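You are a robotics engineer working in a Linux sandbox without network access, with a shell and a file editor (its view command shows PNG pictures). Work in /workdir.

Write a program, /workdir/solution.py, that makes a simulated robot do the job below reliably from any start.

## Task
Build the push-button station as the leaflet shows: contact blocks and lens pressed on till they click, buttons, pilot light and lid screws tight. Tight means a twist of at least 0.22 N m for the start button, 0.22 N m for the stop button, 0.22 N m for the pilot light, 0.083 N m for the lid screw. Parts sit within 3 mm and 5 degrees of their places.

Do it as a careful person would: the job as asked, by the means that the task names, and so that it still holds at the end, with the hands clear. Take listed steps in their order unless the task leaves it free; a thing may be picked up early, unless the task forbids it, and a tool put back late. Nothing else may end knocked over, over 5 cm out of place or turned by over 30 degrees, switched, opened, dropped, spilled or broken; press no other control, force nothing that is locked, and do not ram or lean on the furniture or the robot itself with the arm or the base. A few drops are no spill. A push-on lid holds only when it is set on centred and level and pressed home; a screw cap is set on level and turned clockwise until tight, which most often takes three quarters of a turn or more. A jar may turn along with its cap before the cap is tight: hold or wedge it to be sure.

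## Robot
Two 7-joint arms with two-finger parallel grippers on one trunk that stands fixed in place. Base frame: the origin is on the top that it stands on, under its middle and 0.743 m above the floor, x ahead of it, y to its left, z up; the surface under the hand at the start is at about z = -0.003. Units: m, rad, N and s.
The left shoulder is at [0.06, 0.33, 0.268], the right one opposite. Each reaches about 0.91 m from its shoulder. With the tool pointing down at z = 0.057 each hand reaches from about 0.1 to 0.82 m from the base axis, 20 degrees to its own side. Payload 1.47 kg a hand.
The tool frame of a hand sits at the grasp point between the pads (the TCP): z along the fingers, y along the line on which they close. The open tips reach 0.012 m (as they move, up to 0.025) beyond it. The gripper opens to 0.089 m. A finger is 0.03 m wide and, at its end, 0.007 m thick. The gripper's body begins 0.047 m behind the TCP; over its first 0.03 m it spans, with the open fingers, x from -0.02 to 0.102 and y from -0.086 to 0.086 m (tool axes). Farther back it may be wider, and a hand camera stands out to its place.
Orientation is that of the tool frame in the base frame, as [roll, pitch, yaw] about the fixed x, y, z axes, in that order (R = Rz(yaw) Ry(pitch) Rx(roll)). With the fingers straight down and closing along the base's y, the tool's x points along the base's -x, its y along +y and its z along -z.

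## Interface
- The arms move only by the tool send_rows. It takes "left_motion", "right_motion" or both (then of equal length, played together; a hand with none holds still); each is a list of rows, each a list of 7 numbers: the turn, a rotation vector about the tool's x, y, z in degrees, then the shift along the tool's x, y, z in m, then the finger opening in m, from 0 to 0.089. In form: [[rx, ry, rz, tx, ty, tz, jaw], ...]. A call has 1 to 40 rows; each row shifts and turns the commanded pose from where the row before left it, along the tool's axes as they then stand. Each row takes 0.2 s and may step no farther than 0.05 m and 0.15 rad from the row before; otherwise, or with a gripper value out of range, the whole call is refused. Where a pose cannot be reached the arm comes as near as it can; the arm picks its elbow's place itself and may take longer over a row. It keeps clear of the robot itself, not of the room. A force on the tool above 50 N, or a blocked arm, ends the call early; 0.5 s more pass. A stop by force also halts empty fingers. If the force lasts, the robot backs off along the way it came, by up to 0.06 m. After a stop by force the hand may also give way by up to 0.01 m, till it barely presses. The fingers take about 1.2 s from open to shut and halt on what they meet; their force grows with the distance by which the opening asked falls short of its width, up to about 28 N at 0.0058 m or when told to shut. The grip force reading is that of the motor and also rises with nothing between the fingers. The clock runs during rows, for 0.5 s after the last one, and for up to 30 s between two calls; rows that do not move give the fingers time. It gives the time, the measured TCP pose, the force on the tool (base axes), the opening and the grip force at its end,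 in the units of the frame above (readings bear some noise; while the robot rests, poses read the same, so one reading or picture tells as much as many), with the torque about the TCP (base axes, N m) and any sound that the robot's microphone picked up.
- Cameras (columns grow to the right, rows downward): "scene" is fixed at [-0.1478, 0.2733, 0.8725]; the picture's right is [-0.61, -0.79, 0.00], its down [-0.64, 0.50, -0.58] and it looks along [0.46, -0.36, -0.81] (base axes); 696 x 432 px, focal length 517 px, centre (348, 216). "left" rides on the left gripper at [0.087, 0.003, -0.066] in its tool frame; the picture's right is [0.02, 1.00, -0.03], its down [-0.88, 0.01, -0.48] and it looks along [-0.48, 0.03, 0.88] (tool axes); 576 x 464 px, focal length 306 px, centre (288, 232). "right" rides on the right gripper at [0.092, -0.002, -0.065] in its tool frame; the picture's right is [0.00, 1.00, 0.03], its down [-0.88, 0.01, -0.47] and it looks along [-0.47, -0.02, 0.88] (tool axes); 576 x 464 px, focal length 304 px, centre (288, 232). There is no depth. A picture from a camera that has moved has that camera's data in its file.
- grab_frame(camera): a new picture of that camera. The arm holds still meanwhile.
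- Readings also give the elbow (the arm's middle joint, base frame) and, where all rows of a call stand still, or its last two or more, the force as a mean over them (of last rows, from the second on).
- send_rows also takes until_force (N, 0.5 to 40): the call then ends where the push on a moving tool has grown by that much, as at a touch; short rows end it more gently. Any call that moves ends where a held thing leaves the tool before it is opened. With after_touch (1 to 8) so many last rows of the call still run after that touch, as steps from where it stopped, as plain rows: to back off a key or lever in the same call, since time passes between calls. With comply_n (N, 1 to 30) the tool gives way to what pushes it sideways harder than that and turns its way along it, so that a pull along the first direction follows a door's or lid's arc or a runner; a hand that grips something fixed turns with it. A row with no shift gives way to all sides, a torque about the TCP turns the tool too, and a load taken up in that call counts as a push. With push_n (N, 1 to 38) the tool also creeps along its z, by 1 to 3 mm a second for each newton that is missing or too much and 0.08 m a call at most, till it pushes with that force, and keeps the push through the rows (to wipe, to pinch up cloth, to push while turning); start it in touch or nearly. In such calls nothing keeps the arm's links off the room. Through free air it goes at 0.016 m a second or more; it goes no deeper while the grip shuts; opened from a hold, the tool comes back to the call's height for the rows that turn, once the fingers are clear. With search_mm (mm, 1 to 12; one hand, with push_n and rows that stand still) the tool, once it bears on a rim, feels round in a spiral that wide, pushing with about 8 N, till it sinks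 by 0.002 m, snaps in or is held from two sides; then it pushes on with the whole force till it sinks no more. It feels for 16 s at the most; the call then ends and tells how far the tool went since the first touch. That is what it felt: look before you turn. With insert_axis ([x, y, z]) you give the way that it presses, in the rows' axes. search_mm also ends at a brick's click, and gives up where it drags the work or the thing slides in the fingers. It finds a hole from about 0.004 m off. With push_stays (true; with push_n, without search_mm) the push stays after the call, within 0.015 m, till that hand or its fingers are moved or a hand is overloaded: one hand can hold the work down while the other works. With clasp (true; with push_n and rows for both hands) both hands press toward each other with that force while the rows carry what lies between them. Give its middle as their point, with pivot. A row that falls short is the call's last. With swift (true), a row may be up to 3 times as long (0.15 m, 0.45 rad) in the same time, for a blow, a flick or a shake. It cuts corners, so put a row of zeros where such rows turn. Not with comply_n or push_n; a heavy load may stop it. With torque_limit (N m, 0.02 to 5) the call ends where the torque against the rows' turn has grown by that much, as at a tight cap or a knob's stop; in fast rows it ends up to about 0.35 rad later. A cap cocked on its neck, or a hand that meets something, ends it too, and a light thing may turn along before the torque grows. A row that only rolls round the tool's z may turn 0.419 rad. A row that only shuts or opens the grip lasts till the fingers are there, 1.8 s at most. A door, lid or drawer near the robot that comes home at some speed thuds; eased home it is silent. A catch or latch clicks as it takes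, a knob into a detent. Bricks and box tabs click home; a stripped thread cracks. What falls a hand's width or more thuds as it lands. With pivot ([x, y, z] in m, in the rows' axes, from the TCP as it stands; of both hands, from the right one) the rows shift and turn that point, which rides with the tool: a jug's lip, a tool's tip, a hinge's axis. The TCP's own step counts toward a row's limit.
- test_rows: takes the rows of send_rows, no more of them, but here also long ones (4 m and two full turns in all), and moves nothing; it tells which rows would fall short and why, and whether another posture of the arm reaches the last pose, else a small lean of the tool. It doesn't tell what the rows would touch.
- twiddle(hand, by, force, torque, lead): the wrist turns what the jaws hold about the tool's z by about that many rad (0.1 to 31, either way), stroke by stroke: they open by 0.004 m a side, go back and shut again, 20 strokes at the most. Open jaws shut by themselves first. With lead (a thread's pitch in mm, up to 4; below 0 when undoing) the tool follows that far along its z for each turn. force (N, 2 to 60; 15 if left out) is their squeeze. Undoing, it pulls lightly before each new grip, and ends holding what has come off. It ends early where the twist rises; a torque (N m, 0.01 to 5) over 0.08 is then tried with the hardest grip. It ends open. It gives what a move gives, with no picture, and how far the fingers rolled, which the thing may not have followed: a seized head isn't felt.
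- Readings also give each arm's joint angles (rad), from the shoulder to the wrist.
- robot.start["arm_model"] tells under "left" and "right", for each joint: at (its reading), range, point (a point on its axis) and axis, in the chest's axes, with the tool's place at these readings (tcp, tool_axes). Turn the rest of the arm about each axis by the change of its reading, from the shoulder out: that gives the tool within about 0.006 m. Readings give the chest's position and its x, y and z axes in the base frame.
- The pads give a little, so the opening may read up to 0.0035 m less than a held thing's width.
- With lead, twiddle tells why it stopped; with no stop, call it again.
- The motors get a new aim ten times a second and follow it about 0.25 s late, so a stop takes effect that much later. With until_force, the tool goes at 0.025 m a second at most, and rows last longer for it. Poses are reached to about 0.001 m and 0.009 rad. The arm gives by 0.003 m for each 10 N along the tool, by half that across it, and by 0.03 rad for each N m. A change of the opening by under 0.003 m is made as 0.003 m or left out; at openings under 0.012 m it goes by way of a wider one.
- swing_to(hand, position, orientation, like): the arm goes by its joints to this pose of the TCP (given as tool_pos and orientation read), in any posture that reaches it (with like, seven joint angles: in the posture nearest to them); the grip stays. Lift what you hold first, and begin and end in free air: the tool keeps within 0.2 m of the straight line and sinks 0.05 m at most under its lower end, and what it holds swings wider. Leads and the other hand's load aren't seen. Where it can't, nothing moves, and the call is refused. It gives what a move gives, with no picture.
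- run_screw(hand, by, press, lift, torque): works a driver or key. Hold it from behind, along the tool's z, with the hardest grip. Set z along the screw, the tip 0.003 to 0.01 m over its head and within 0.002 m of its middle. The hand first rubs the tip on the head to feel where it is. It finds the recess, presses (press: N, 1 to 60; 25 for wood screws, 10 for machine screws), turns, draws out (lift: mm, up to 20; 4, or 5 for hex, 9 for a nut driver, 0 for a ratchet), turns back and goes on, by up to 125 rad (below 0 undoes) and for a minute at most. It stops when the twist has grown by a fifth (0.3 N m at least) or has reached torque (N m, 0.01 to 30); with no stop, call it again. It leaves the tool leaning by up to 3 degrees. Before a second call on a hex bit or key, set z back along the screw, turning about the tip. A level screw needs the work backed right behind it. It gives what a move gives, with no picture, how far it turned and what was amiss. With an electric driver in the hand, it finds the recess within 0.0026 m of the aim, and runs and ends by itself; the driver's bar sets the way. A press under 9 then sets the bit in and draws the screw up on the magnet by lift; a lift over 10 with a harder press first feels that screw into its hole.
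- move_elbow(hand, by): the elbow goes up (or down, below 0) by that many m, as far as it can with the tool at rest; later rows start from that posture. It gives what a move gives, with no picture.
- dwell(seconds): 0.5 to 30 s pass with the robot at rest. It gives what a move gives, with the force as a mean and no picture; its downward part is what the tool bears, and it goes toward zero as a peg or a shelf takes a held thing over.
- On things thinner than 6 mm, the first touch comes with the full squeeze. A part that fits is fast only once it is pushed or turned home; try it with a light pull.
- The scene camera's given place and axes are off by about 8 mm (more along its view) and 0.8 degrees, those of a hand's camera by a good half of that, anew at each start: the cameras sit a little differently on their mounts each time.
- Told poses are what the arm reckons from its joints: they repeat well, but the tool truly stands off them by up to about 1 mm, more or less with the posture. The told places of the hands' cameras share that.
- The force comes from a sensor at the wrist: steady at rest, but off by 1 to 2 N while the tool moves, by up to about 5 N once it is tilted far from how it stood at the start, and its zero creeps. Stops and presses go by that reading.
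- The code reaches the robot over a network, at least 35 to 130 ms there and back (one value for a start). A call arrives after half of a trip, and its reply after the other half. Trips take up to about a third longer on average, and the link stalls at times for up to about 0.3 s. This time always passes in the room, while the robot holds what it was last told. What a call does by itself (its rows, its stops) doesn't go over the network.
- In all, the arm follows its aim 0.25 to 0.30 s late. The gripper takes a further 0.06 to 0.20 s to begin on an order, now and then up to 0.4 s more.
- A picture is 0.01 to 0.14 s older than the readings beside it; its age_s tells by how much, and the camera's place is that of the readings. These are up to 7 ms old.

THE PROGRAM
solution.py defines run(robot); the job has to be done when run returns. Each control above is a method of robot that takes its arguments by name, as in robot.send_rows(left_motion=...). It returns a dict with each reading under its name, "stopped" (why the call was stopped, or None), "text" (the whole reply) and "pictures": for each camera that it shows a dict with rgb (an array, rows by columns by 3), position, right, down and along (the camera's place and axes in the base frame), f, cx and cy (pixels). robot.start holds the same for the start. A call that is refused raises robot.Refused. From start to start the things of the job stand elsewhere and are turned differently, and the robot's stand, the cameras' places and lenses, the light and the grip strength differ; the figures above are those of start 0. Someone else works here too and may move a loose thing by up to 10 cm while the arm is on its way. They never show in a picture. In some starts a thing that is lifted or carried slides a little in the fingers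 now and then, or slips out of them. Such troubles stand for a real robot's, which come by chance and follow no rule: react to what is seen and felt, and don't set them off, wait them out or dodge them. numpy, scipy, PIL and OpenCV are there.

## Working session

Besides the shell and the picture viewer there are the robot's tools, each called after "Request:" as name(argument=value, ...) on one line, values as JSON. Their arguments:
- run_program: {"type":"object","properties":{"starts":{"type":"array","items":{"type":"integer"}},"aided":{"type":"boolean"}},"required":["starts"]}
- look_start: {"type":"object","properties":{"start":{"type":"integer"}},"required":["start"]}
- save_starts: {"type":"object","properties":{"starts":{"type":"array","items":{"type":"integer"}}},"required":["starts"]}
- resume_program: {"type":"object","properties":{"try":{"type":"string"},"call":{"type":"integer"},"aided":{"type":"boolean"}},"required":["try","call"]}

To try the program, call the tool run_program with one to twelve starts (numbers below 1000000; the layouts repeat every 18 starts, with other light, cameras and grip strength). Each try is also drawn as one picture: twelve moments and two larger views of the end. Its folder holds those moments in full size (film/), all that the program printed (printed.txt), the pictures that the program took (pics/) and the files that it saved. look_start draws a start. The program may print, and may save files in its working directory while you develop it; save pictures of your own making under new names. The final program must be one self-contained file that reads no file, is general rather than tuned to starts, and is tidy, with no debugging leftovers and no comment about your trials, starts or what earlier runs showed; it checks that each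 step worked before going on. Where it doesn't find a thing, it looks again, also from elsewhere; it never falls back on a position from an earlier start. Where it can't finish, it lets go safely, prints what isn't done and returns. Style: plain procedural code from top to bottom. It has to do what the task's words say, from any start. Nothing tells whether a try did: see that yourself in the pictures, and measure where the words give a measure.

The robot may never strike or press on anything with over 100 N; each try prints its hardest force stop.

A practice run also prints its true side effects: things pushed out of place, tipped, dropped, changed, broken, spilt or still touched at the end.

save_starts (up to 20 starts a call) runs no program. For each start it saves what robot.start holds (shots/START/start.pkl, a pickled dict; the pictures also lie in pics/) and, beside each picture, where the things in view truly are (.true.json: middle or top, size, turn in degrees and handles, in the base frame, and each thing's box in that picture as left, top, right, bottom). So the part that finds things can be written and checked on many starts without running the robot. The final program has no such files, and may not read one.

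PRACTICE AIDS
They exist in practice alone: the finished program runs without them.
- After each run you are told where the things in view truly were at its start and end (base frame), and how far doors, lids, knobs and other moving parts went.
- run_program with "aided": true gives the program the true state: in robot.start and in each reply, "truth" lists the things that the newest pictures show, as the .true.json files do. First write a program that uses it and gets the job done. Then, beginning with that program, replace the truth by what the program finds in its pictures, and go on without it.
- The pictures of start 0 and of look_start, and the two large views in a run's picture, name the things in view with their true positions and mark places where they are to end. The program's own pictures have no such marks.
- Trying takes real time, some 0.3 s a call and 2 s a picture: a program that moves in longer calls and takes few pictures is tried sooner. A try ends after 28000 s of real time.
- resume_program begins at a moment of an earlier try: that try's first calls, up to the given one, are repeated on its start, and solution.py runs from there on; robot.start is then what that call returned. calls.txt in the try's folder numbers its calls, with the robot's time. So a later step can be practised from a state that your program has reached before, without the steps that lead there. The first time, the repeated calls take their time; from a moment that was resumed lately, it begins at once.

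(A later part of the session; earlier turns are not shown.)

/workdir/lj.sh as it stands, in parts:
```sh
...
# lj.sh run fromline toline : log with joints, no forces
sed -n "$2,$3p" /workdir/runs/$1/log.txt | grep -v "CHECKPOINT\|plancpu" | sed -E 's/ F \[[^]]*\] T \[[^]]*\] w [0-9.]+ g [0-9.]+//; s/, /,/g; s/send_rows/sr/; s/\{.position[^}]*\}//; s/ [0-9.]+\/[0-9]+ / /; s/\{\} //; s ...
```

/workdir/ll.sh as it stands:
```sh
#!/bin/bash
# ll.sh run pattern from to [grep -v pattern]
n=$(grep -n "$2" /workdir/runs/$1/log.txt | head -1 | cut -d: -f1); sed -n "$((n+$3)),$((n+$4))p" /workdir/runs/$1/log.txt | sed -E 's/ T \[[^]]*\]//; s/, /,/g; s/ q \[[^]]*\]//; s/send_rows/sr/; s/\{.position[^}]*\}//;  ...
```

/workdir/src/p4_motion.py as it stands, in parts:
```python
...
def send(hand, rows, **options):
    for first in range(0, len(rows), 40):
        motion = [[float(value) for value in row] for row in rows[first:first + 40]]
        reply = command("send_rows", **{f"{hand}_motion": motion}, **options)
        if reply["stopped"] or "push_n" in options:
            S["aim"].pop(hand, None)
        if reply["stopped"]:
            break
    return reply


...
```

Request:
run_program(starts=[153,99,135,45,117,156,148,122], aided=true)

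```text
start 153: the program ran to its end; ended at 1323 s after 598 calls; force stops 0; side effects: none; picture: runs/059_start153/film.png
truly, at the start (base frame, m): button box base middle [0.157, -0.123, 0.023], turned -86.0 degrees; cable grommet middle [0.303, -0.077, 0.004], turned -21.0 degrees; button box lid middle [0.404, 0.086, 0.014], turned 99.0 degrees; green legend plate middle [0.484, -0.414, -0.003], turned 38.0 degrees; red legend plate middle [0.438, -0.237, -0.003], turned 50.0 degrees; green contact block middle [0.389, 0.288, 0.001], turned -135.0 degrees; green contact block middle [0.178, 0.087, 0.001], turned 87.0 degrees; red contact block middle [0.476, -0.098, 0.001], turned -94.0 degrees; red contact block middle [0.066, 0.156, 0.001], turned -51.0 degrees; white contact block middle [0.486, 0.043, 0.001], turned -128.0 degrees; blue contact block middle [0.275, 0.021, 0.001], turned 71.0 degrees; start button middle [0.352, -0.451, 0.011], turned 150.0 degrees; stop button middle [0.386, -0.125, 0.013], turned 138.0 degrees; pilot light middle [0.45, -0.147, 0.012], turned 44.0 degrees; amber lens middle [0.335, -0.278, 0.003], turned 120.0 degrees; lid screw middle [0.381, -0.262, -0.001], turned -23.0 degrees
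truly, at the end (base frame, m): button box base middle [0.157, -0.123, 0.023], turned -86.0 degrees; cable grommet middle [0.303, -0.077, 0.004], turned -21.0 degrees; button box lid middle [0.404, 0.086, 0.014], turned 99.0 degrees; green legend plate middle [0.484, -0.414, -0.003], turned 38.0 degrees; red legend plate middle [0.438, -0.237, -0.003], turned 50.0 degrees; green contact block middle [0.389, 0.288, 0.001], turned -135.0 degrees; green contact block middle [0.178, 0.087, 0.001], turned 87.0 degrees; red contact block middle [0.476, -0.098, 0.001], turned -94.0 degrees; red contact block middle [0.066, 0.156, 0.001], turned -51.0 degrees; white contact block middle [0.486, 0.043, 0.001], turned -128.0 degrees; blue contact block middle [0.275, 0.021, 0.001], turned 71.0 degrees; start button middle [0.352, -0.451, 0.011], turned 150.0 degrees; stop button middle [0.386, -0.125, 0.013], turned 138.0 degrees; pilot light middle [0.45, -0.147, 0.012], turned 44.0 degrees; amber lens middle [0.335, -0.278, 0.003], turned 120.0 degrees; lid screw middle [0.216, -0.717, -0.001], turned -88.0 degrees
[99] Setback: the right arm did not get through
[103] Setback: the right arm did not get through
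[108] Setback: the right arm did not get through
[113] Setback: the right arm did not get through
[120] Setback: the right arm did not get through
[126] Setback: the right arm did not get through
[130] Setback: the right arm did not get through
[137] Setback: the right arm did not get through
[152] Setback: the screw is not between the fingers
[199] GOT screw
[242] Setback: the right arm did not get through
[333] Setback: the right arm did not get through
[374] Setback: the right arm did not get through
[385] Setback: the right arm did not get through
[591] trips [51, 4, 0]
[592] Not done: green block, blue block, green block, red block, red block, white block, black grommet, white grommet, lid, green plate, red plate, white plate, start button, pilot button, stop button, screw, screw, lens

start 99: the program ran to its end; ended at 1202 s after 551 calls; force stops 0; side effects: none; picture: runs/059_start99/film.png
truly, at the start (base frame, m): button box base middle [0.157, -0.123, 0.023], turned -86.0 degrees; cable grommet middle [0.303, -0.077, 0.004], turned -21.0 degrees; blanking grommet middle [0.2, -0.295, 0.004], turned -155.0 degrees; button box lid middle [0.404, 0.086, 0.014], turned 99.0 degrees; green legend plate middle [0.484, -0.414, -0.003], turned 38.0 degrees; red legend plate middle [0.438, -0.237, -0.003], turned 50.0 degrees; white legend plate middle [0.195, -0.378, -0.003], turned 180.0 degrees; green contact block middle [0.389, 0.288, 0.001], turned -135.0 degrees; red contact block middle [0.476, -0.098, 0.001], turned -94.0 degrees; white contact block middle [0.486, 0.043, 0.001], turned -128.0 degrees; blue contact block middle [0.275, 0.021, 0.001], turned 71.0 degrees; start button middle [0.352, -0.451, 0.011], turned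 150.0 degrees; stop button middle [0.386, -0.125, 0.013], turned 138.0 degrees; pilot light middle [0.45, -0.147, 0.012], turned 44.0 degrees; amber lens middle [0.335, -0.278, 0.003], turned 120.0 degrees; lid screw middle [0.381, -0.262, -0.001], turned -23.0 degrees
truly, at the end (base frame, m): button box base middle [0.157, -0.123, 0.023], turned -86.0 degrees; cable grommet middle [0.303, -0.077, 0.004], turned -21.0 degrees; blanking grommet middle [0.2, -0.295, 0.004], turned -155.0 degrees; button box lid middle [0.404, 0.086, 0.014], turned 99.0 degrees; green legend plate middle [0.484, -0.414, -0.003], turned 38.0 degrees; red legend plate middle [0.438, -0.237, -0.003], turned 50.0 degrees; white legend plate middle [0.195, -0.378, -0.003], turned 180.0 degrees; green contact block middle [0.389, 0.288, 0.001], turned -135.0 degrees; red contact block middle [0.476, -0.098, 0.001], turned -94.0 degrees; white contact block middle [0.486, 0.043, 0.001], turned -128.0 degrees; blue contact block middle [0.275, 0.021, 0.001], turned 71.0 degrees; start button middle [0.352, -0.451, 0.011], turned 150.0 degrees; stop button middle [0.386, -0.125, 0.013], turned 138.0 degrees; pilot light middle [0.45, -0.147, 0.012], turned 44.0 degrees; amber lens middle [0.335, -0.278, 0.003], turned 120.0 degrees; lid screw middle [0.129, -0.402, -0.001], turned -143.0 degrees
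[75] Setback: the right arm did not get through
[83] Setback: the right arm did not get through
[92] Setback: the right arm did not get through
[100] Setback: the right arm did not get through
[107] Setback: the right arm did not get through
[115] Setback: the right arm did not get through
[123] Setback: the right arm did not get through
[131] Setback: the right arm did not get through
[138] Setback: the right arm did not get through
[146] Setback: the right arm did not get through
[146] FAILED a step failed again and again
[163] Setback: the right arm did not get through
[214] Setback: the right arm did not get through
[256] Setback: the right arm did not get through
[353] Setback: the right arm did not get through
[370] Setback: the right arm did not get through
[541] trips [49, 5, 0]
[542] Not done: green block, blue block, green block, red block, red block, white block, black grommet, white grommet, lid, green plate, red plate, white plate, start button, pilot button, stop button, screw, screw, lens

start 135: the program ran to its end; ended at 1176 s after 520 calls; force stops 0; side effects: none; picture: runs/059_start135/film.png
truly, at the start (base frame, m): button box base middle [0.157, -0.123, 0.023], turned -86.0 degrees; cable grommet middle [0.303, -0.077, 0.004], turned -21.0 degrees; blanking grommet middle [0.2, -0.295, 0.004], turned -155.0 degrees; button box lid middle [0.404, 0.086, 0.014], turned 99.0 degrees; green legend plate middle [0.484, -0.414, -0.003], turned 38.0 degrees; red legend plate middle [0.438, -0.237, -0.003], turned 50.0 degrees; white legend plate middle [0.195, -0.378, -0.003], turned 180.0 degrees; green contact block middle [0.178, 0.087, 0.001], turned 87.0 degrees; red contact block middle [0.476, -0.098, 0.001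], turned -94.0 degrees; red contact block middle [0.066, 0.156, 0.001], turned -51.0 degrees; white contact block middle [0.486, 0.043, 0.001], turned -128.0 degrees; blue contact block middle [0.275, 0.021, 0.001], turned 71.0 degrees; start button middle [0.352, -0.451, 0.011], turned 150.0 degrees; stop button middle [0.386, -0.125, 0.013], turned 138.0 degrees; pilot light middle [0.45, -0.147, 0.012], turned 44.0 degrees; amber lens middle [0.335, -0.278, 0.003], turned 120.0 degrees
truly, at the end (base frame, m): button box base middle [0.157, -0.123, 0.023], turned -86.0 degrees; cable grommet middle [0.303, -0.077, 0.004], turned -21.0 degrees; blanking grommet middle [0.2, -0.295, 0.004], turned -155.0 degrees; button box lid middle [0.404, 0.086, 0.014], turned 99.0 degrees; green legend plate middle [0.484, -0.414, -0.003], turned 38.0 degrees; red legend plate middle [0.438, -0.237, -0.003], turned 50.0 degrees; white legend plate middle [0.195, -0.378, -0.003], turned 180.0 degrees; green contact block middle [0.389, 0.288, 0.001], turned -135.0 degrees; green contact block middle [0.178, 0.087, 0.001], turned 87.0 degrees; red contact block middle [0.476, -0.098, 0.001], turned -94.0 degrees; red contact block middle [0.066, 0.156, 0.001], turned -51.0 degrees; white contact block middle [0.486, 0.043, 0.001], turned -128.0 degrees; blue contact block middle [0.275, 0.021, 0.001], turned 71.0 degrees; start button middle [0.352, -0.451, 0.011], turned 150.0 degrees; stop button middle [0.386, -0.125, 0.013], turned 138.0 degrees; pilot light middle [0.45, -0.147, 0.012], turned 44.0 degrees
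[75] Setback: the right arm did not get through
[81] Setback: the right arm did not get through
[88] Setback: the right arm did not get through
[96] Setback: the right arm did not get through
[104] Setback: the right arm did not get through
[112] Setback: the right arm did not get through
[119] Setback: the right arm did not get through
[127] Setback: the right arm did not get through
[134] Setback: the right arm did not get through
[142] Setback: the right arm did not get through
[142] FAILED a step failed again and again
[170] Setback: the left arm did not get through
[342] Setback: the right arm did not get through
[390] Setback: the right arm did not get through
[512] trips [49, 3, 0]
[513] Not done: green block, blue block, green block, red block, red block, white block, black grommet, white grommet, lid, green plate, red plate, white plate, start button, pilot button, stop button, screw, screw, lens

start 45: the program ran to its end; ended at 1181 s after 513 calls; force stops 0; side effects: none; picture: runs/059_start45/film.png
truly, at the start (base frame, m): button box base middle [0.157, -0.123, 0.023], turned -86.0 degrees; cable grommet middle [0.303, -0.077, 0.004], turned -21.0 degrees; blanking grommet middle [0.2, -0.295, 0.004], turned -155.0 degrees; button box lid middle [0.404, 0.086, 0.014], turned 99.0 degrees; green legend plate middle [0.484, -0.414, -0.003], turned 38.0 degrees; red legend plate middle [0.438, -0.237, -0.003], turned 50.0 degrees; white legend plate middle [0.195, -0.378, -0.003], turned 180.0 degrees; green contact block middle [0.389, 0.288, 0.001], turned -135.0 degrees; green contact block middle [0.178, 0.087, 0.001], turned 87.0 degrees; red contact block middle [0.476, -0.098, 0.001], turned -94.0 degrees; red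 contact block middle [0.066, 0.156, 0.001], turned -51.0 degrees; white contact block middle [0.486, 0.043, 0.001], turned -128.0 degrees; blue contact block middle [0.275, 0.021, 0.001], turned 71.0 degrees; start button middle [0.352, -0.451, 0.011], turned 150.0 degrees; stop button middle [0.386, -0.125, 0.013], turned 138.0 degrees; pilot light middle [0.45, -0.147, 0.012], turned 44.0 degrees
truly, at the end (base frame, m): button box base middle [0.157, -0.123, 0.023], turned -86.0 degrees; cable grommet middle [0.303, -0.077, 0.004], turned -21.0 degrees; blanking grommet middle [0.2, -0.295, 0.004], turned -155.0 degrees; button box lid middle [0.404, 0.086, 0.014], turned 99.0 degrees; green legend plate middle [0.484, -0.414, -0.003], turned 38.0 degrees; red legend plate middle [0.438, -0.237, -0.003], turned 50.0 degrees; white legend plate middle [0.195, -0.378, -0.003], turned 180.0 degrees; green contact block middle [0.389, 0.288, 0.001], turned -135.0 degrees; green contact block middle [0.178, 0.087, 0.001], turned 87.0 degrees; red contact block middle [0.476, -0.098, 0.001], turned -94.0 degrees; red contact block middle [0.066, 0.156, 0.001], turned -51.0 degrees; white contact block middle [0.486, 0.043, 0.001], turned -128.0 degrees; blue contact block middle [0.275, 0.021, 0.001], turned 71.0 degrees; start button middle [0.352, -0.451, 0.011], turned 150.0 degrees; stop button middle [0.386, -0.125, 0.013], turned 138.0 degrees; pilot light middle [0.45, -0.147, 0.012], turned 44.0 degrees
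[93] Setback: the right arm did not get through
[97] Setback: the right arm did not get through
[100] Setback: the right arm did not get through
[107] Setback: the right arm was blocked
[114] Setback: the screw lies otherwise than it seemed to
[121] Setback: the screw lies otherwise than it seemed to
[128] Setback: the screw lies otherwise than it seemed to
[133] Setback: the screw lies otherwise than it seemed to
[138] Setback: the right arm did not get through
[141] Setback: the right arm did not get through
[141] FAILED a step failed again and again
[179] Setback: the left arm did not get through
[254] Setback: the left arm did not get through
[434] Setback: the right arm did not get through
[510] trips [46, 3, 0]
[511] Not done: green block, blue block, green block, red block, red block, white block, black grommet, white grommet, lid, green plate, red plate, white plate, start button, pilot button, stop button, screw, screw, lens

start 117: the program ran to its end; ended at 1253 s after 571 calls; force stops 0; side effects: none; picture: runs/059_start117/film.png
truly, at the start (base frame, m): button box base middle [0.157, -0.123, 0.023], turned -86.0 degrees; cable grommet middle [0.303, -0.077, 0.004], turned -21.0 degrees; blanking grommet middle [0.199, -0.295, 0.004], turned -155.0 degrees; button box lid middle [0.404, 0.086, 0.014], turned 99.0 degrees; green legend plate middle [0.484, -0.414, -0.003], turned 38.0 degrees; red legend plate middle [0.438, -0.237, -0.003], turned 50.0 degrees; white legend plate middle [0.195, -0.379, -0.003], turned 180.0 degrees; green contact block middle [0.39, 0.288, 0.001], turned -135.0 degrees; green contact block middle [0.178, 0.087, 0.001], turned 87.0 degrees; red contact block middle [0.476, -0.098,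 0.001], turned -94.0 degrees; red contact block middle [0.066, 0.156, 0.001], turned -51.0 degrees; white contact block middle [0.486, 0.042, 0.001], turned -128.0 degrees; blue contact block middle [0.275, 0.021, 0.001], turned 71.0 degrees; start button middle [0.352, -0.451, 0.011], turned 149.0 degrees; stop button middle [0.386, -0.125, 0.013], turned 138.0 degrees; pilot light middle [0.45, -0.147, 0.012], turned 44.0 degrees
truly, at the end (base frame, m): button box base middle [0.157, -0.123, 0.023], turned -86.0 degrees; cable grommet middle [0.303, -0.077, 0.004], turned -21.0 degrees; blanking grommet middle [0.199, -0.295, 0.004], turned -155.0 degrees; button box lid middle [0.404, 0.086, 0.014], turned 99.0 degrees; green legend plate middle [0.484, -0.414, -0.003], turned 38.0 degrees; red legend plate middle [0.438, -0.237, -0.003], turned 50.0 degrees; white legend plate middle [0.195, -0.379, -0.003], turned 180.0 degrees; green contact block middle [0.39, 0.288, 0.001], turned -135.0 degrees; green contact block middle [0.178, 0.087, 0.001], turned 87.0 degrees; red contact block middle [0.476, -0.098, 0.001], turned -94.0 degrees; red contact block middle [0.066, 0.156, 0.001], turned -51.0 degrees; white contact block middle [0.486, 0.042, 0.001], turned -128.0 degrees; blue contact block middle [0.275, 0.021, 0.001], turned 71.0 degrees; start button middle [0.352, -0.451, 0.011], turned 149.0 degrees; stop button middle [0.386, -0.125, 0.013], turned 138.0 degrees; pilot light middle [0.45, -0.147, 0.012], turned 44.0 degrees
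[75] Setback: the right arm did not get through
[82] Setback: the right arm did not get through
[91] Setback: the right arm did not get through
[101] Setback: the right arm did not get through
[110] Setback: the right arm did not get through
[119] Setback: the right arm did not get through
[127] Setback: the right arm did not get through
[134] Setback: the right arm did not get through
[141] Setback: the right arm did not get through
[150] Setback: the right arm did not get through
[150] FAILED a step failed again and again
[182] Setback: the right arm did not get through
[213] Setback: the left arm did not get through
[239] Setback: the right arm did not get through
[330] Setback: the right arm did not get through
[361] Setback: the right arm did not get through
[425] Setback: the right arm did not get through
[558] Setback: the right arm did not get through
[564] trips [47, 7, 0]
[565] Not done: green block, blue block, green block, red block, red block, white block, black grommet, white grommet, lid, green plate, red plate, white plate, start button, pilot button, stop button, screw, screw, lens

start 156: the program ran to its end; ended at 1074 s after 514 calls; force stops 0; side effects: none; picture: runs/059_start156/film.png
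truly, at the start (base frame, m): button box base middle [0.375, -0.304, 0.021], turned 150.0 degrees; cable grommet middle [0.193, 0.104, 0.003], turned -73.0 degrees; blanking grommet middle [0.292, -0.09, 0.003], turned 93.0 degrees; button box lid middle [0.46, 0.026, 0.012], turned -72.0 degrees; green legend plate middle [0.219, -0.392, 0.005], turned 100.0 degrees; red legend plate middle [0.17, -0.29, -0.003], turned 66.0 degrees; white legend plate middle [0.335, -0.445, -0.003], turned 138.0 degrees; green contact block middle [0.489, -0.122, 0.0], turned -136.0 degrees; green contact block middle [0.105, 0.12, 0.0], turned 40.0 degrees; red contact block middle [0.191, -0.146, 0.0], turned 44.0 degrees; red contact block middle [0.348, -0.051, 0.0], turned 24.0 degrees; white contact block middle [0.43, -0.197, 0.0], turned 88.0 degrees; blue contact block middle [0.286, -0.152, 0.0], turned -135.0 degrees; stop button middle [0.23, -0.216, 0.011], turned 149.0 degrees; pilot light middle [0.158, -0.222, 0.011], turned 85.0 degrees; amber lens middle [0.364, -0.126, 0.002], turned -155.0 degrees
truly, at the end (base frame, m): button box base middle [0.375, -0.304, 0.021], turned 150.0 degrees; cable grommet middle [0.193, 0.104, 0.003], turned -73.0 degrees; blanking grommet middle [0.292, -0.09, 0.003], turned 93.0 degrees; button box lid middle [0.46, 0.026, 0.012], turned -72.0 degrees; green legend plate middle [0.219, -0.392, 0.005], turned 100.0 degrees; red legend plate middle [0.198, -0.024, -0.003], turned 61.0 degrees; white legend plate middle [0.335, -0.445, -0.003], turned 138.0 degrees; green contact block middle [0.489, -0.122, 0.0], turned -136.0 degrees; green contact block middle [0.105, 0.12, 0.0], turned 40.0 degrees; red contact block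 middle [0.191, -0.146, 0.0], turned 44.0 degrees; red contact block middle [0.348, -0.051, 0.0], turned 24.0 degrees; white contact block middle [0.43, -0.197, 0.0], turned 88.0 degrees; blue contact block middle [0.286, -0.152, 0.0], turned -135.0 degrees; start button middle [0.113, -0.456, 0.01], turned 43.0 degrees; stop button middle [0.23, -0.216, 0.011], turned 149.0 degrees; pilot light middle [0.158, -0.222, 0.011], turned 85.0 degrees
[76] Setback: the left arm did not get through
[109] GOT red plate
[225] Setback: the right arm did not get through
[235] Setback: the right arm did not get through
[329] Setback: the left arm did not get through
[362] Setback: the right arm did not get through
[417] Setback: the right arm did not get through
[466] Setback: the right arm did not get through
[503] trips [47, 6, 0]
[504] Not done: green block, blue block, green block, red block, red block, white block, black grommet, white grommet, lid, green plate, red plate, white plate, start button, pilot button, stop button, screw, screw, lens

start 148: the program ran to its end; ended at 911 s after 420 calls; force stops 0; side effects: none; picture: runs/059_start148/film.png
truly, at the start (base frame, m): button box base middle [0.285, -0.188, 0.018], turned 9.0 degrees; cable grommet middle [0.33, -0.039, 0.001], turned -135.0 degrees; blanking grommet middle [0.249, 0.02, 0.001], turned 161.0 degrees; button box lid middle [0.403, 0.132, 0.01], turned -105.0 degrees; green legend plate middle [0.478, -0.28, -0.005], turned 94.0 degrees; red legend plate middle [0.198, -0.296, -0.005], turned 9.0 degrees; white legend plate middle [0.259, -0.443, -0.005], turned 163.0 degrees; green contact block middle [0.433, -0.194, -0.002], turned 121.0 degrees; green contact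 block middle [0.167, 0.034, -0.002], turned 119.0 degrees; red contact block middle [0.086, 0.073, -0.002], turned -59.0 degrees; red contact block middle [0.451, -0.042, -0.002], turned 115.0 degrees; white contact block middle [0.348, 0.26, -0.002], turned -42.0 degrees; blue contact block middle [0.131, 0.199, -0.002], turned 54.0 degrees; start button middle [0.601, -0.391, 0.007], turned 74.0 degrees; stop button middle [0.378, -0.502, 0.009], turned -59.0 degrees; pilot light middle [0.293, -0.084, 0.008], turned -72.0 degrees
truly, at the end (base frame, m): button box base middle [0.285, -0.188, 0.018], turned 9.0 degrees; cable grommet middle [0.33, -0.039, 0.001], turned -135.0 degrees; blanking grommet middle [0.249, 0.02, 0.001], turned 161.0 degrees; button box lid middle [0.403, 0.132, 0.01], turned -105.0 degrees; green legend plate middle [0.478, -0.28, -0.005], turned 94.0 degrees; white legend plate middle [0.259, -0.443, -0.005], turned 163.0 degrees; green contact block middle [0.433, -0.194, -0.002], turned 121.0 degrees; red contact block middle [0.086, 0.073, -0.002], turned -59.0 degrees; red contact block middle [0.451, -0.042, -0.002], turned 115.0 degrees; white contact block middle [0.348, 0.26, -0.002], turned -42.0 degrees; start button middle [0.601, -0.391, 0.007], turned 74.0 degrees; stop button middle [0.378, -0.502, 0.009], turned -59.0 degrees; pilot light middle [0.293, -0.084, 0.008], turned -72.0 degrees; amber lens middle [0.249, 0.111, 0.0], turned 86.0 degrees; lid screw middle [0.272, -0.254, -0.004], turned 60.0 degrees; lid screw middle [0.528, -0.251, -0.004], turned -80.0 degrees
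[133] Setback: the right arm did not get through
[222] Setback: the right arm did not get through
[248] Setback: the left arm did not get through
[338] Setback: the right arm did not get through
[368] Setback: the right arm did not get through
[413] trips [45, 5, 0]
[414] Not done: green block, blue block, green block, red block, red block, white block, black grommet, white grommet, lid, green plate, red plate, white plate, start button, pilot button, stop button, screw, screw, lens

start 122: the program ran to its end; ended at 913 s after 414 calls; force stops 0; side effects: none; picture: runs/059_start122/film.png
truly, at the start (base frame, m): button box base middle [0.281, -0.101, 0.022], turned -81.0 degrees; cable grommet middle [0.14, -0.084, 0.004], turned -35.0 degrees; blanking grommet middle [0.206, 0.114, 0.004], turned 154.0 degrees; button box lid middle [0.364, 0.156, 0.013], turned 89.0 degrees; green legend plate middle [0.497, -0.408, -0.004], turned 85.0 degrees; red legend plate middle [0.36, -0.103, -0.004], turned -14.0 degrees; white legend plate middle [0.085, -0.152, -0.004], turned -94.0 degrees; green contact block middle [0.346, -0.03, 0.0], turned -112.0 degrees; red contact block middle [0.439, -0.004, 0.0], turned -140.0 degrees; red contact block middle [0.03, 0.227, 0.0], turned 49.0 degrees; white contact block middle [0.292, 0.115, 0.0], turned -61.0 degrees; blue contact block middle [0.455, -0.292, 0.0], turned -30.0 degrees; start button middle [0.18, -0.401, 0.01], turned -85.0 degrees; stop button middle [0.415, -0.239, 0.012], turned -106.0 degrees; pilot light middle [0.365, -0.412, 0.011], turned 146.0 degrees; amber lens middle [0.213, 0.02, 0.002], turned 125.0 degrees
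truly, at the end (base frame, m): button box base middle [0.281, -0.101, 0.022], turned -81.0 degrees; cable grommet middle [0.14, -0.084, 0.004], turned -35.0 degrees; blanking grommet middle [0.206, 0.114, 0.004], turned 154.0 degrees; button box lid middle [0.364, 0.156, 0.013], turned 89.0 degrees; green legend plate middle [0.497, -0.408, -0.004], turned 85.0 degrees; red legend plate middle [0.36, -0.103, -0.004], turned -14.0 degrees; white legend plate middle [0.085, -0.152, -0.004], turned -94.0 degrees; green contact block middle [0.346, -0.03, 0.0], turned -112.0 degrees; green contact block middle [0.209, 0.234, 0.0], turned 64.0 degrees; red contact block middle [0.439, -0.004, 0.0], turned -140.0 degrees; red contact block middle [0.03, 0.227, 0.0], turned 49.0 degrees; white contact block middle [0.292, 0.115, 0.0], turned -61.0 degrees; blue contact block middle [0.455, -0.292, 0.0], turned -30.0 degrees; start button middle [0.18, -0.401, 0.01], turned -85.0 degrees; stop button middle [0.415, -0.239, 0.012], turned -106.0 degrees; pilot light middle [0.365, -0.412, 0.011], turned 146.0 degrees
[102] Setback: the right arm did not get through
[275] Setback: the left arm did not get through
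[365] Setback: the left arm did not get through
[405] trips [40, 3, 0]
[406] Not done: green block, blue block, green block, red block, red block, white block, black grommet, white grommet, lid, green plate, red plate, white plate, start button, pilot button, stop button, screw, screw, lens
```

```bash
cd /workdir; grep -c EDGED runs/059*/log.txt | tr '\n' ' '; W=165 ./ll.sh 059_start99 "== get" 0 42 | sed 's/the arm would meet//'; grep -h "# take" runs/059_start{99,153}/log.txt | cut -c1-140
```

```text
runs/059_start117/log.txt:14 runs/059_start122/log.txt:2 runs/059_start135/log.txt:5 runs/059_start148/log.txt:7 runs/059_start153/log.txt:6 runs/059_start156/log.txt:7 runs/059_start45/log.txt:3 runs/059_start99/log.txt:11 == get screw cpu 80
   # plancpu 1.2
70 sr r 5 [143.4,-457.7,101.0] F [0.1,0.1,-0.5] w 0.0889 g 0.1
71 snap right 378
   # refit screw [0.0,-0.1,-0.0] -2.9 0.45
   # take screw 12.8 right [128.6,-402.6,-1.0] grip [-20.7,-3.7,31.7] w 8.8 lean 55 55 to [260.2,-638.2,-2.6]
72 sr r 1 [154.9,-466.6,115.3] F [-0.1,-0.1,-0.5] w 0.0889 g 0.1
73 swing_to r 0  [171.6,-405.0,115.3] F [-0.6,-0.1,-0.5] w 0.0889 g 0.1
74 sr r 2 [161.9,-401.7,104.7] F [-0.5,-0.3,-0.4] w 0.0889 g 0.1 right hand out of reach,approached as far as the arm can: row 1 (row 1:  the robot
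75 sr r 1 [161.9,-401.6,105.0] F [-0.5,-0.4,-0.6] w 0.0889 g 0.0 right hand out of reach,approached as far as the arm can: row 1 (row 1:  the robot
!! Setback: the right arm did not get through
CHECKPOINT 75
== get screw cpu 84
76 sr r 5 [161.8,-401.5,155.0] F [-0.8,-0.3,-0.5] w 0.0889 g 0.1
   # plancpu 1.8
77 swing_to r 0  [154.8,-467.0,115.2] F [-0.1,-0.4,-0.7] w 0.0889 g 0.1
78 sr r 1 [144.0,-457.7,100.3] F [-0.4,-0.2,-0.8] w 0.0889 g 0.0
79 snap right 398
   # refit screw [3.3,2.9,0.0] 1.8 0.44
   # take screw 15.9 right [131.7,-399.4,-1.0] grip [-20.7,-3.7,31.7] w 8.8 lean 55 55 to [259.9,-638.1,-2.6]
80 sr r 1 [155.2,-467.0,115.0] F [-0.3,0.0,-0.6] w 0.0889 g 0.1
81 swing_to r 0  [174.4,-401.1,115.8] F [-0.8,-0.3,-0.6] w 0.0889 g 0.1
82 sr r 2 [164.1,-397.4,104.0] F [-0.7,-0.3,-0.5] w 0.0889 g 0.1 right hand out of reach,approached as far as the arm can: row 1 (row 1:  the robot
83 sr r 1 [164.3,-397.4,104.2] F [-0.7,-0.1,-0.6] w 0.0889 g 0.0 right hand out of reach,approached as far as the arm can: row 1 (row 1:  the robot
!! Setback: the right arm did not get through
CHECKPOINT 83
== get screw cpu 88
84 sr r 5 [164.3,-397.8,153.9] F [-0.8,-0.3,-0.7] w 0.0889 g 0.1
   # plancpu 1.8
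- swing_to REFUSED it found no way there; nothing moved [181.2,-483.3,145.3] [-1.17,-0.48,0.03,2.73,0.21,1.35,-2.65]
85 swing_to r 0  [175.2,-406.5,142.9] F [-0.5,-0.2,-0.5] w 0.0889 g 0.1
86 swing_to r 0  [180.7,-482.8,144.8] F [-0.3,-0.1,-0.4] w 0.0889 g 0.1
87 sr r 2 [147.3,-454.4,100.9] F [-0.3,-0.2,-0.6] w 0.0889 g 0.2
88 snap right 419
   # refit screw [-3.4,-3.2,-0.0] -2.2 0.49
   # take screw 17.67 right [128.5,-403.0,-1.0] grip [-20.7,-3.7,31.7] w 8.8 lean 55 55 to [222.2,-710.2,-2.6]
89 sr r 1 [158.3,-463.1,115.4] F [-0.1,-0.1,-0.4] w 0.0889 g 0.1
90 swing_to r 0  [171.5,-405.5,114.8] F [-0.7,-0.3,-0.4] w 0.0889 g 0.0
91 sr r 2 [161.2,-401.8,104.4] F [-0.6,-0.2,-0.4] w 0.0889 g 0.0 right hand out of reach,approached as far as the arm can: row 1 (row 1:  the robot
92 sr r 1 [161.5,-401.8,104.6] F [-0.5,-0.3,-0.5] w 0.0889 g 0.0 right hand out of reach,approached as far as the arm can: row 1 (row 1:  the robot
!! Setback: the right arm did not get through
CHECKPOINT 92
== get screw cpu 93
   # take screw 12.8 right [128.6, -402.6, -1.0] grip [-20.7, -3.7, 31.7] w 8.8 lean 55 55 to [260.2, -638.2, -2.6]
   # take screw 15.9 right [131.7, -399.4, -1.0] grip [-20.7, -3.7, 31.7] w 8.8 lean 55 55 to [259.9, -638.1, -2.6]
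   # take screw 17.67 right [128.5, -403.0, -1.0] grip [-20.7, -3.7, 31.7] w 8.8 lean 55 55 to [222.2, -710.2, -2.6]
   # take screw 17.53 right [128.4, -402.8, -1.0] grip [-25.0, -6.9, 7.3] w 9.4 lean 55 55 to [209.2, -718.4, -2.6]
   # take screw 20.25 right [128.4, -402.4, -1.0] grip [-20.7, -3.7, 31.7] w 8.8 lean 55 55 to [222.3, -710.3, -2.6]
   # take screw 20.28 right [128.7, -402.4, -1.0] grip [-25.0, -6.9, 7.3] w 9.4 lean 55 55 to [209.2, -718.4, -2.6]
   # take screw 22.9 right [130.0, -400.7, -1.1] grip [-23.1, 0.0, 28.8] w 9.1 lean 42 42 to [209.2, -718.4, -2.6]
   # take screw 22.35 right [128.4, -402.2, -1.1] grip [-25.0, -6.9, 7.3] w 9.4 lean 55 55 to [209.2, -718.7, -2.6]
   # take screw 23.65 right [128.4, -402.4, -1.1] grip [-20.7, -3.7, 31.7] w 8.8 lean 55 55 to [221.8, -710.0, -2.6]
   # take screw 24.91 right [128.3, -402.7, -1.1] grip [-25.0, -6.9, 7.3] w 9.4 lean 55 55 to [209.2, -718.5, -2.6]
   # take screw 12.15 right [129.4, -402.1, 0.1] grip [-20.4, -3.2, 31.2] w 9.6 lean 55 55 to [262.0, -638.1, -1.8]
   # take screw 14.51 right [129.3, -402.3, 0.1] grip [-23.2, -7.7, 15.4] w 17.9 lean 55 55 to [253.4, -638.4, -1.8]
   # take screw 15.55 right [129.2, -402.3, 0.1] grip [-20.4, -3.2, 31.2] w 9.6 lean 55 55 to [219.8, -708.0, -1.8]
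   # take screw 18.03 right [129.2, -401.8, 0.1] grip [-20.4, -3.2, 31.2] w 9.6 lean 55 55 to [220.1, -708.2, -1.8]
   # take screw 18.75 right [129.4, -402.3, 0.1] grip [-24.6, -6.6, 7.7] w 9.4 lean 55 55 to [207.2, -716.4, -1.8]
   # take screw 20.52 right [129.0, -402.1, 0.1] grip [-20.4, -3.2, 31.2] w 9.6 lean 55 55 to [219.9, -708.1, -1.8]
   # take screw 21.54 right [129.4, -401.7, 0.1] grip [-23.2, -7.7, 15.4] w 17.9 lean 55 55 to [211.3, -708.6, -1.8]
   # take screw 22.26 right [129.2, -402.5, 0.1] grip [-24.6, -6.6, 7.7] w 9.4 lean 55 55 to [207.2, -716.4, -1.8]
   # take screw 23.78 right [129.6, -402.3, 0.1] grip [-25.9, -1.8, 13.6] w 18.1 lean 31 31 to [250.6, -650.8, -1.8]
   # take screw 6.67 right [72.1, -461.6, -0.3] grip [-25.3, 0.0, 19.8] w 9.5 lean 31 31 to [223.6, -720.4, -1.8]
   # take screw 0.94 right [217.6, -717.6, -0.3] grip [-19.4, 0.0, 27.1] w 9.5 lean 0 80 to 200
```

```bash
cd /workdir && f(){ sed -E 's/ [FT] \[[^]]*\]//g; s/, /,/g; s/send_rows/sr/; s/\{.position[^}]*\}//; s/ [0-9.]+\/[0-9]+ / /; s/\{\} //; s/ w [0-9.]+ g [0-9.]+ q//; s/(right|left) hand out of reach,approached as far as the arm can: row [0-9]+//; s/the arm would meet//' | cut -c1-170; }; awk '/^9[6-9] |^100 |^12[0-3] /' runs/059_start99/log.txt | f; echo; awk '/^10[0-3] |^13[89] |^14[0-9] |^15[0-2] /' runs/059_start153/log.txt | f; echo; sed -n '/^100 /,/^128 /p' runs/059_start45/log.txt | grep -v "CHECK\|plancpu\|==" | f
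```

```text
96 snap right 445
97 sr r 1 [154.7,-466.9,115.3] [-1.2,-0.52,0.0,2.85,0.18,1.27,-2.8]
98 swing_to r 0  [147.0,-429.3,115.2] [-1.54,-0.23,-0.04,2.81,0.37,1.48,-2.78]
99 sr r 2 [143.4,-425.3,110.0] [-1.54,-0.23,-0.05,2.82,0.36,1.45,-2.82]  (row 1:  the robot's body; short by 0.011 m and 0.035 rad)
100 sr r 1 [143.4,-425.3,110.0] [-1.54,-0.23,-0.05,2.82,0.36,1.45,-2.82]  (row 1:  the robot's body; short by 0.03 m and 0.087 rad)
120 sr r 2 [177.9,-485.7,145.0] [-1.1,-0.48,-0.04,2.73,0.18,1.34,-2.65]
121 swing_to r 0  [195.1,-411.2,144.6] [-0.01,-0.48,0.02,2.8,-0.35,1.48,2.61]
122 sr r 3 [167.4,-401.6,116.0] [0.0,-0.51,0.06,2.92,-0.32,1.4,2.72]  (row 2:  the robot's body; short by 0.011 m and 0.017 rad)
123 sr r 2 [167.4,-401.1,116.4] [0.0,-0.52,0.06,2.92,-0.32,1.41,2.72]  (row 1:  the robot's body; short by 0.018 m and 0.035 rad)

100 sr r 5 [164.8,-403.4,147.3] [-0.25,-0.76,0.12,2.92,-0.19,1.49,2.68]
101 sr r 2 [168.1,-405.2,99.6] [-0.27,-0.72,0.1,3.03,-0.2,1.26,2.69]
102 snap right 392
103 swing_to r 0  [413.3,-512.4,524.0] [-0.42,-0.51,-0.01,1.84,-0.08,1.34,0.01]
138 sr r 5 [144.8,-424.0,160.7] [-0.6,-0.76,-1.05,2.8,-0.0,1.55,-2.24]
139 sr r 2 [163.6,-440.5,186.0] [-0.52,-0.74,-1.02,2.73,0.08,1.57,-2.19]
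140 swing_to r 0  [249.3,-435.5,185.9] [-0.26,-0.51,0.03,2.63,-0.25,1.44,2.64]
141 sr r 4 [168.0,-406.1,99.2] [-0.24,-0.72,0.05,3.03,-0.22,1.26,2.7]
142 snap right 536
143 sr r 1 [183.8,-411.8,115.9] [-0.25,-0.68,0.05,2.96,-0.23,1.29,2.68]
144 swing_to r 0  [149.5,-419.4,115.9] [-0.87,-0.59,-0.02,2.9,0.05,1.36,0.09]
145 sr r 1 [130.3,-404.4,92.0] [-0.88,-0.63,-0.03,3.01,0.03,1.3,0.08]
146 sr r 1 [130.8,-404.3,91.9] [-0.88,-0.62,-0.03,3.0,0.03,1.3,0.08]
147 snap right 546
148 sr r 1 {'until_force': 7} [130.1,-404.6,71.8] [-0.88,-0.55,-0.04,3.03,0.03,1.2,0.06]
149 sr r 5 {'until_force': 7.0} [129.6,-404.1,29.6] [-0.87,-0.34,-0.04,3.06,0.04,0.96,0.05]
150 sr r 8 {'until_force': 4.0} [130.2,-404.6,24.3] [-0.86,-0.3,-0.04,3.06,0.04,0.92,0.06] stopped in row 8 (right hand): TOUCH
151 sr r 1 [129.9,-404.5,25.3] [-0.86,-0.31,-0.05,3.06,0.04,0.93,0.05]
152 sr r 1 [129.9,-404.6,25.2] [-0.86,-0.31,-0.05,3.06,0.04,0.93,0.05]

100 sr r 2 [158.9,-403.9,131.7] [-0.33,-0.24,0.27,2.74,-0.24,1.55,2.88]  (row 1:  the robot's body; short by 0.024 m and 0.0 rad)
!! Setback: the right arm did not get through
101 sr r 6 [159.1,-403.5,181.6] [-0.31,-0.38,0.26,2.69,-0.23,1.72,2.81]
   # take screw 21.64 right [128.1,-401.6,-2.1] grip [-26.3,-2.0,13.3] w 18.2 lean 31 31 to [251.8,-650.4,-3.7]
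102 swing_to r 0  [170.9,-438.1,144.8] [-0.88,-0.52,-0.0,2.77,0.07,1.44,0.12]
103 sr r 3 [129.0,-403.3,89.2] [-0.9,-0.62,-0.03,3.01,0.04,1.3,0.09]
104 sr r 1 [129.2,-403.4,89.3] [-0.9,-0.62,-0.03,3.01,0.04,1.3,0.09]
105 snap right 416
   # refit screw [-0.2,1.2,-0.0] -3.3 0.51
106 sr r 1 {'until_force': 7} [129.2,-403.5,89.3] [-0.9,-0.62,-0.03,3.01,0.04,1.3,0.09]  (row 1:  the robot's body; short by 0.013 m and 0.035 rad) stopped in row 1 (righ
107 sr r 7 {'until_force': 7.0} [129.1,-403.3,89.2] [-0.9,-0.62,-0.03,3.01,0.04,1.3,0.09] stopped in row 1 (right hand): the arm was blocked (arm near the robot's body); 
!! Setback: the right arm was blocked
108 sr r 5 [129.2,-403.5,89.3] [-0.9,-0.62,-0.03,3.01,0.04,1.3,0.09] stopped in row 1 (right hand): the arm was blocked (arm near the robot's body); the commanded pose is
   # take screw 23.29 right [128.2,-400.9,-2.1] grip [-21.6,-4.2,26.5] w 9.1 lean 55 55 to [222.7,-707.6,-3.7]
109 sr r 2 [149.3,-419.5,114.8] [-0.88,-0.58,-0.02,2.9,0.06,1.36,0.11]
110 swing_to r 0  [166.5,-403.7,114.1] [-0.45,-0.14,0.35,2.72,-0.23,1.49,2.82]
111 sr r 2 [148.4,-397.3,95.1] [-0.44,-0.14,0.36,2.79,-0.22,1.41,2.92]  (row 2:  the robot's body; short by 0.011 m and 0.035 rad)
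112 sr r 1 [148.4,-397.4,95.2] [-0.45,-0.15,0.36,2.79,-0.22,1.41,2.92]  (row 1:  the robot's body; short by 0.011 m and 0.035 rad)
113 sr r 1 [148.4,-397.4,95.2] [-0.45,-0.15,0.36,2.79,-0.22,1.41,2.92]
114 snap right 435
!! Setback: the screw lies otherwise than it seemed to
115 sr r 5 [148.1,-397.7,145.7] [-0.37,-0.32,0.29,2.76,-0.19,1.6,2.85]
   # take screw 16.76 right [130.5,-391.6,-2.1] grip [-25.4,0.0,4.8] w 8.1 lean 55 55 to [213.6,-722.1,-3.7]
116 sr r 2 [184.4,-411.0,184.1] [-0.37,-0.28,0.26,2.59,-0.23,1.72,2.67]
117 swing_to r 0  [223.7,-433.1,184.9] [-0.2,-0.17,-0.75,2.45,0.25,1.7,-2.51]
118 sr r 4 [140.7,-402.1,96.3] [-0.27,-0.14,-0.87,2.75,0.1,1.43,-2.93]  (row 4:  the robot's body; short by 0.013 m and 0.017 rad)
119 sr r 1 [141.2,-402.3,96.5] [-0.27,-0.15,-0.87,2.75,0.1,1.43,-2.92]  (row 1:  the robot's body; short by 0.012 m and 0.017 rad)
120 sr r 1 [141.1,-402.3,96.5] [-0.27,-0.15,-0.87,2.75,0.1,1.43,-2.92]
121 snap right 453
!! Setback: the screw lies otherwise than it seemed to
122 sr r 6 [140.7,-403.1,146.4] [-0.33,-0.37,-0.81,2.71,0.03,1.61,-2.77]
   # take screw 19.55 right [130.9,-394.0,-2.1] grip [-21.6,2.1,26.8] w 9.3 lean 55 55 to [211.9,-712.5,-3.7]
123 sr r 6 [254.5,-445.2,314.2] [-0.18,-0.24,-0.7,2.14,0.32,2.04,-2.48]
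124 swing_to r 0  [258.6,-439.6,313.9] [-1.33,-0.14,0.96,2.01,-0.14,2.14,2.56]
125 sr r 8 [146.6,-398.5,91.2] [-1.35,-0.13,1.03,2.74,-0.08,1.42,2.96]  (row 8:  the robot's body; short by 0.005 m and 0.0 rad)
126 sr r 1 [146.7,-398.6,91.4] [-1.35,-0.14,1.03,2.74,-0.07,1.42,2.95]  (row 1:  the robot's body; short by 0.005 m and 0.0 rad)
127 sr r 1 [146.7,-398.6,91.4] [-1.35,-0.14,1.03,2.74,-0.07,1.42,2.95]
128 snap right 474
```

```bash
cd /workdir && grep -rl "test_rows" runs/*/calls.txt | head -3; grep -rh -m3 "another posture\|other posture" runs/*/printed.txt runs/*/log.txt | head -5 | cut -c1-400
```

```text
runs/003_start0/calls.txt
```

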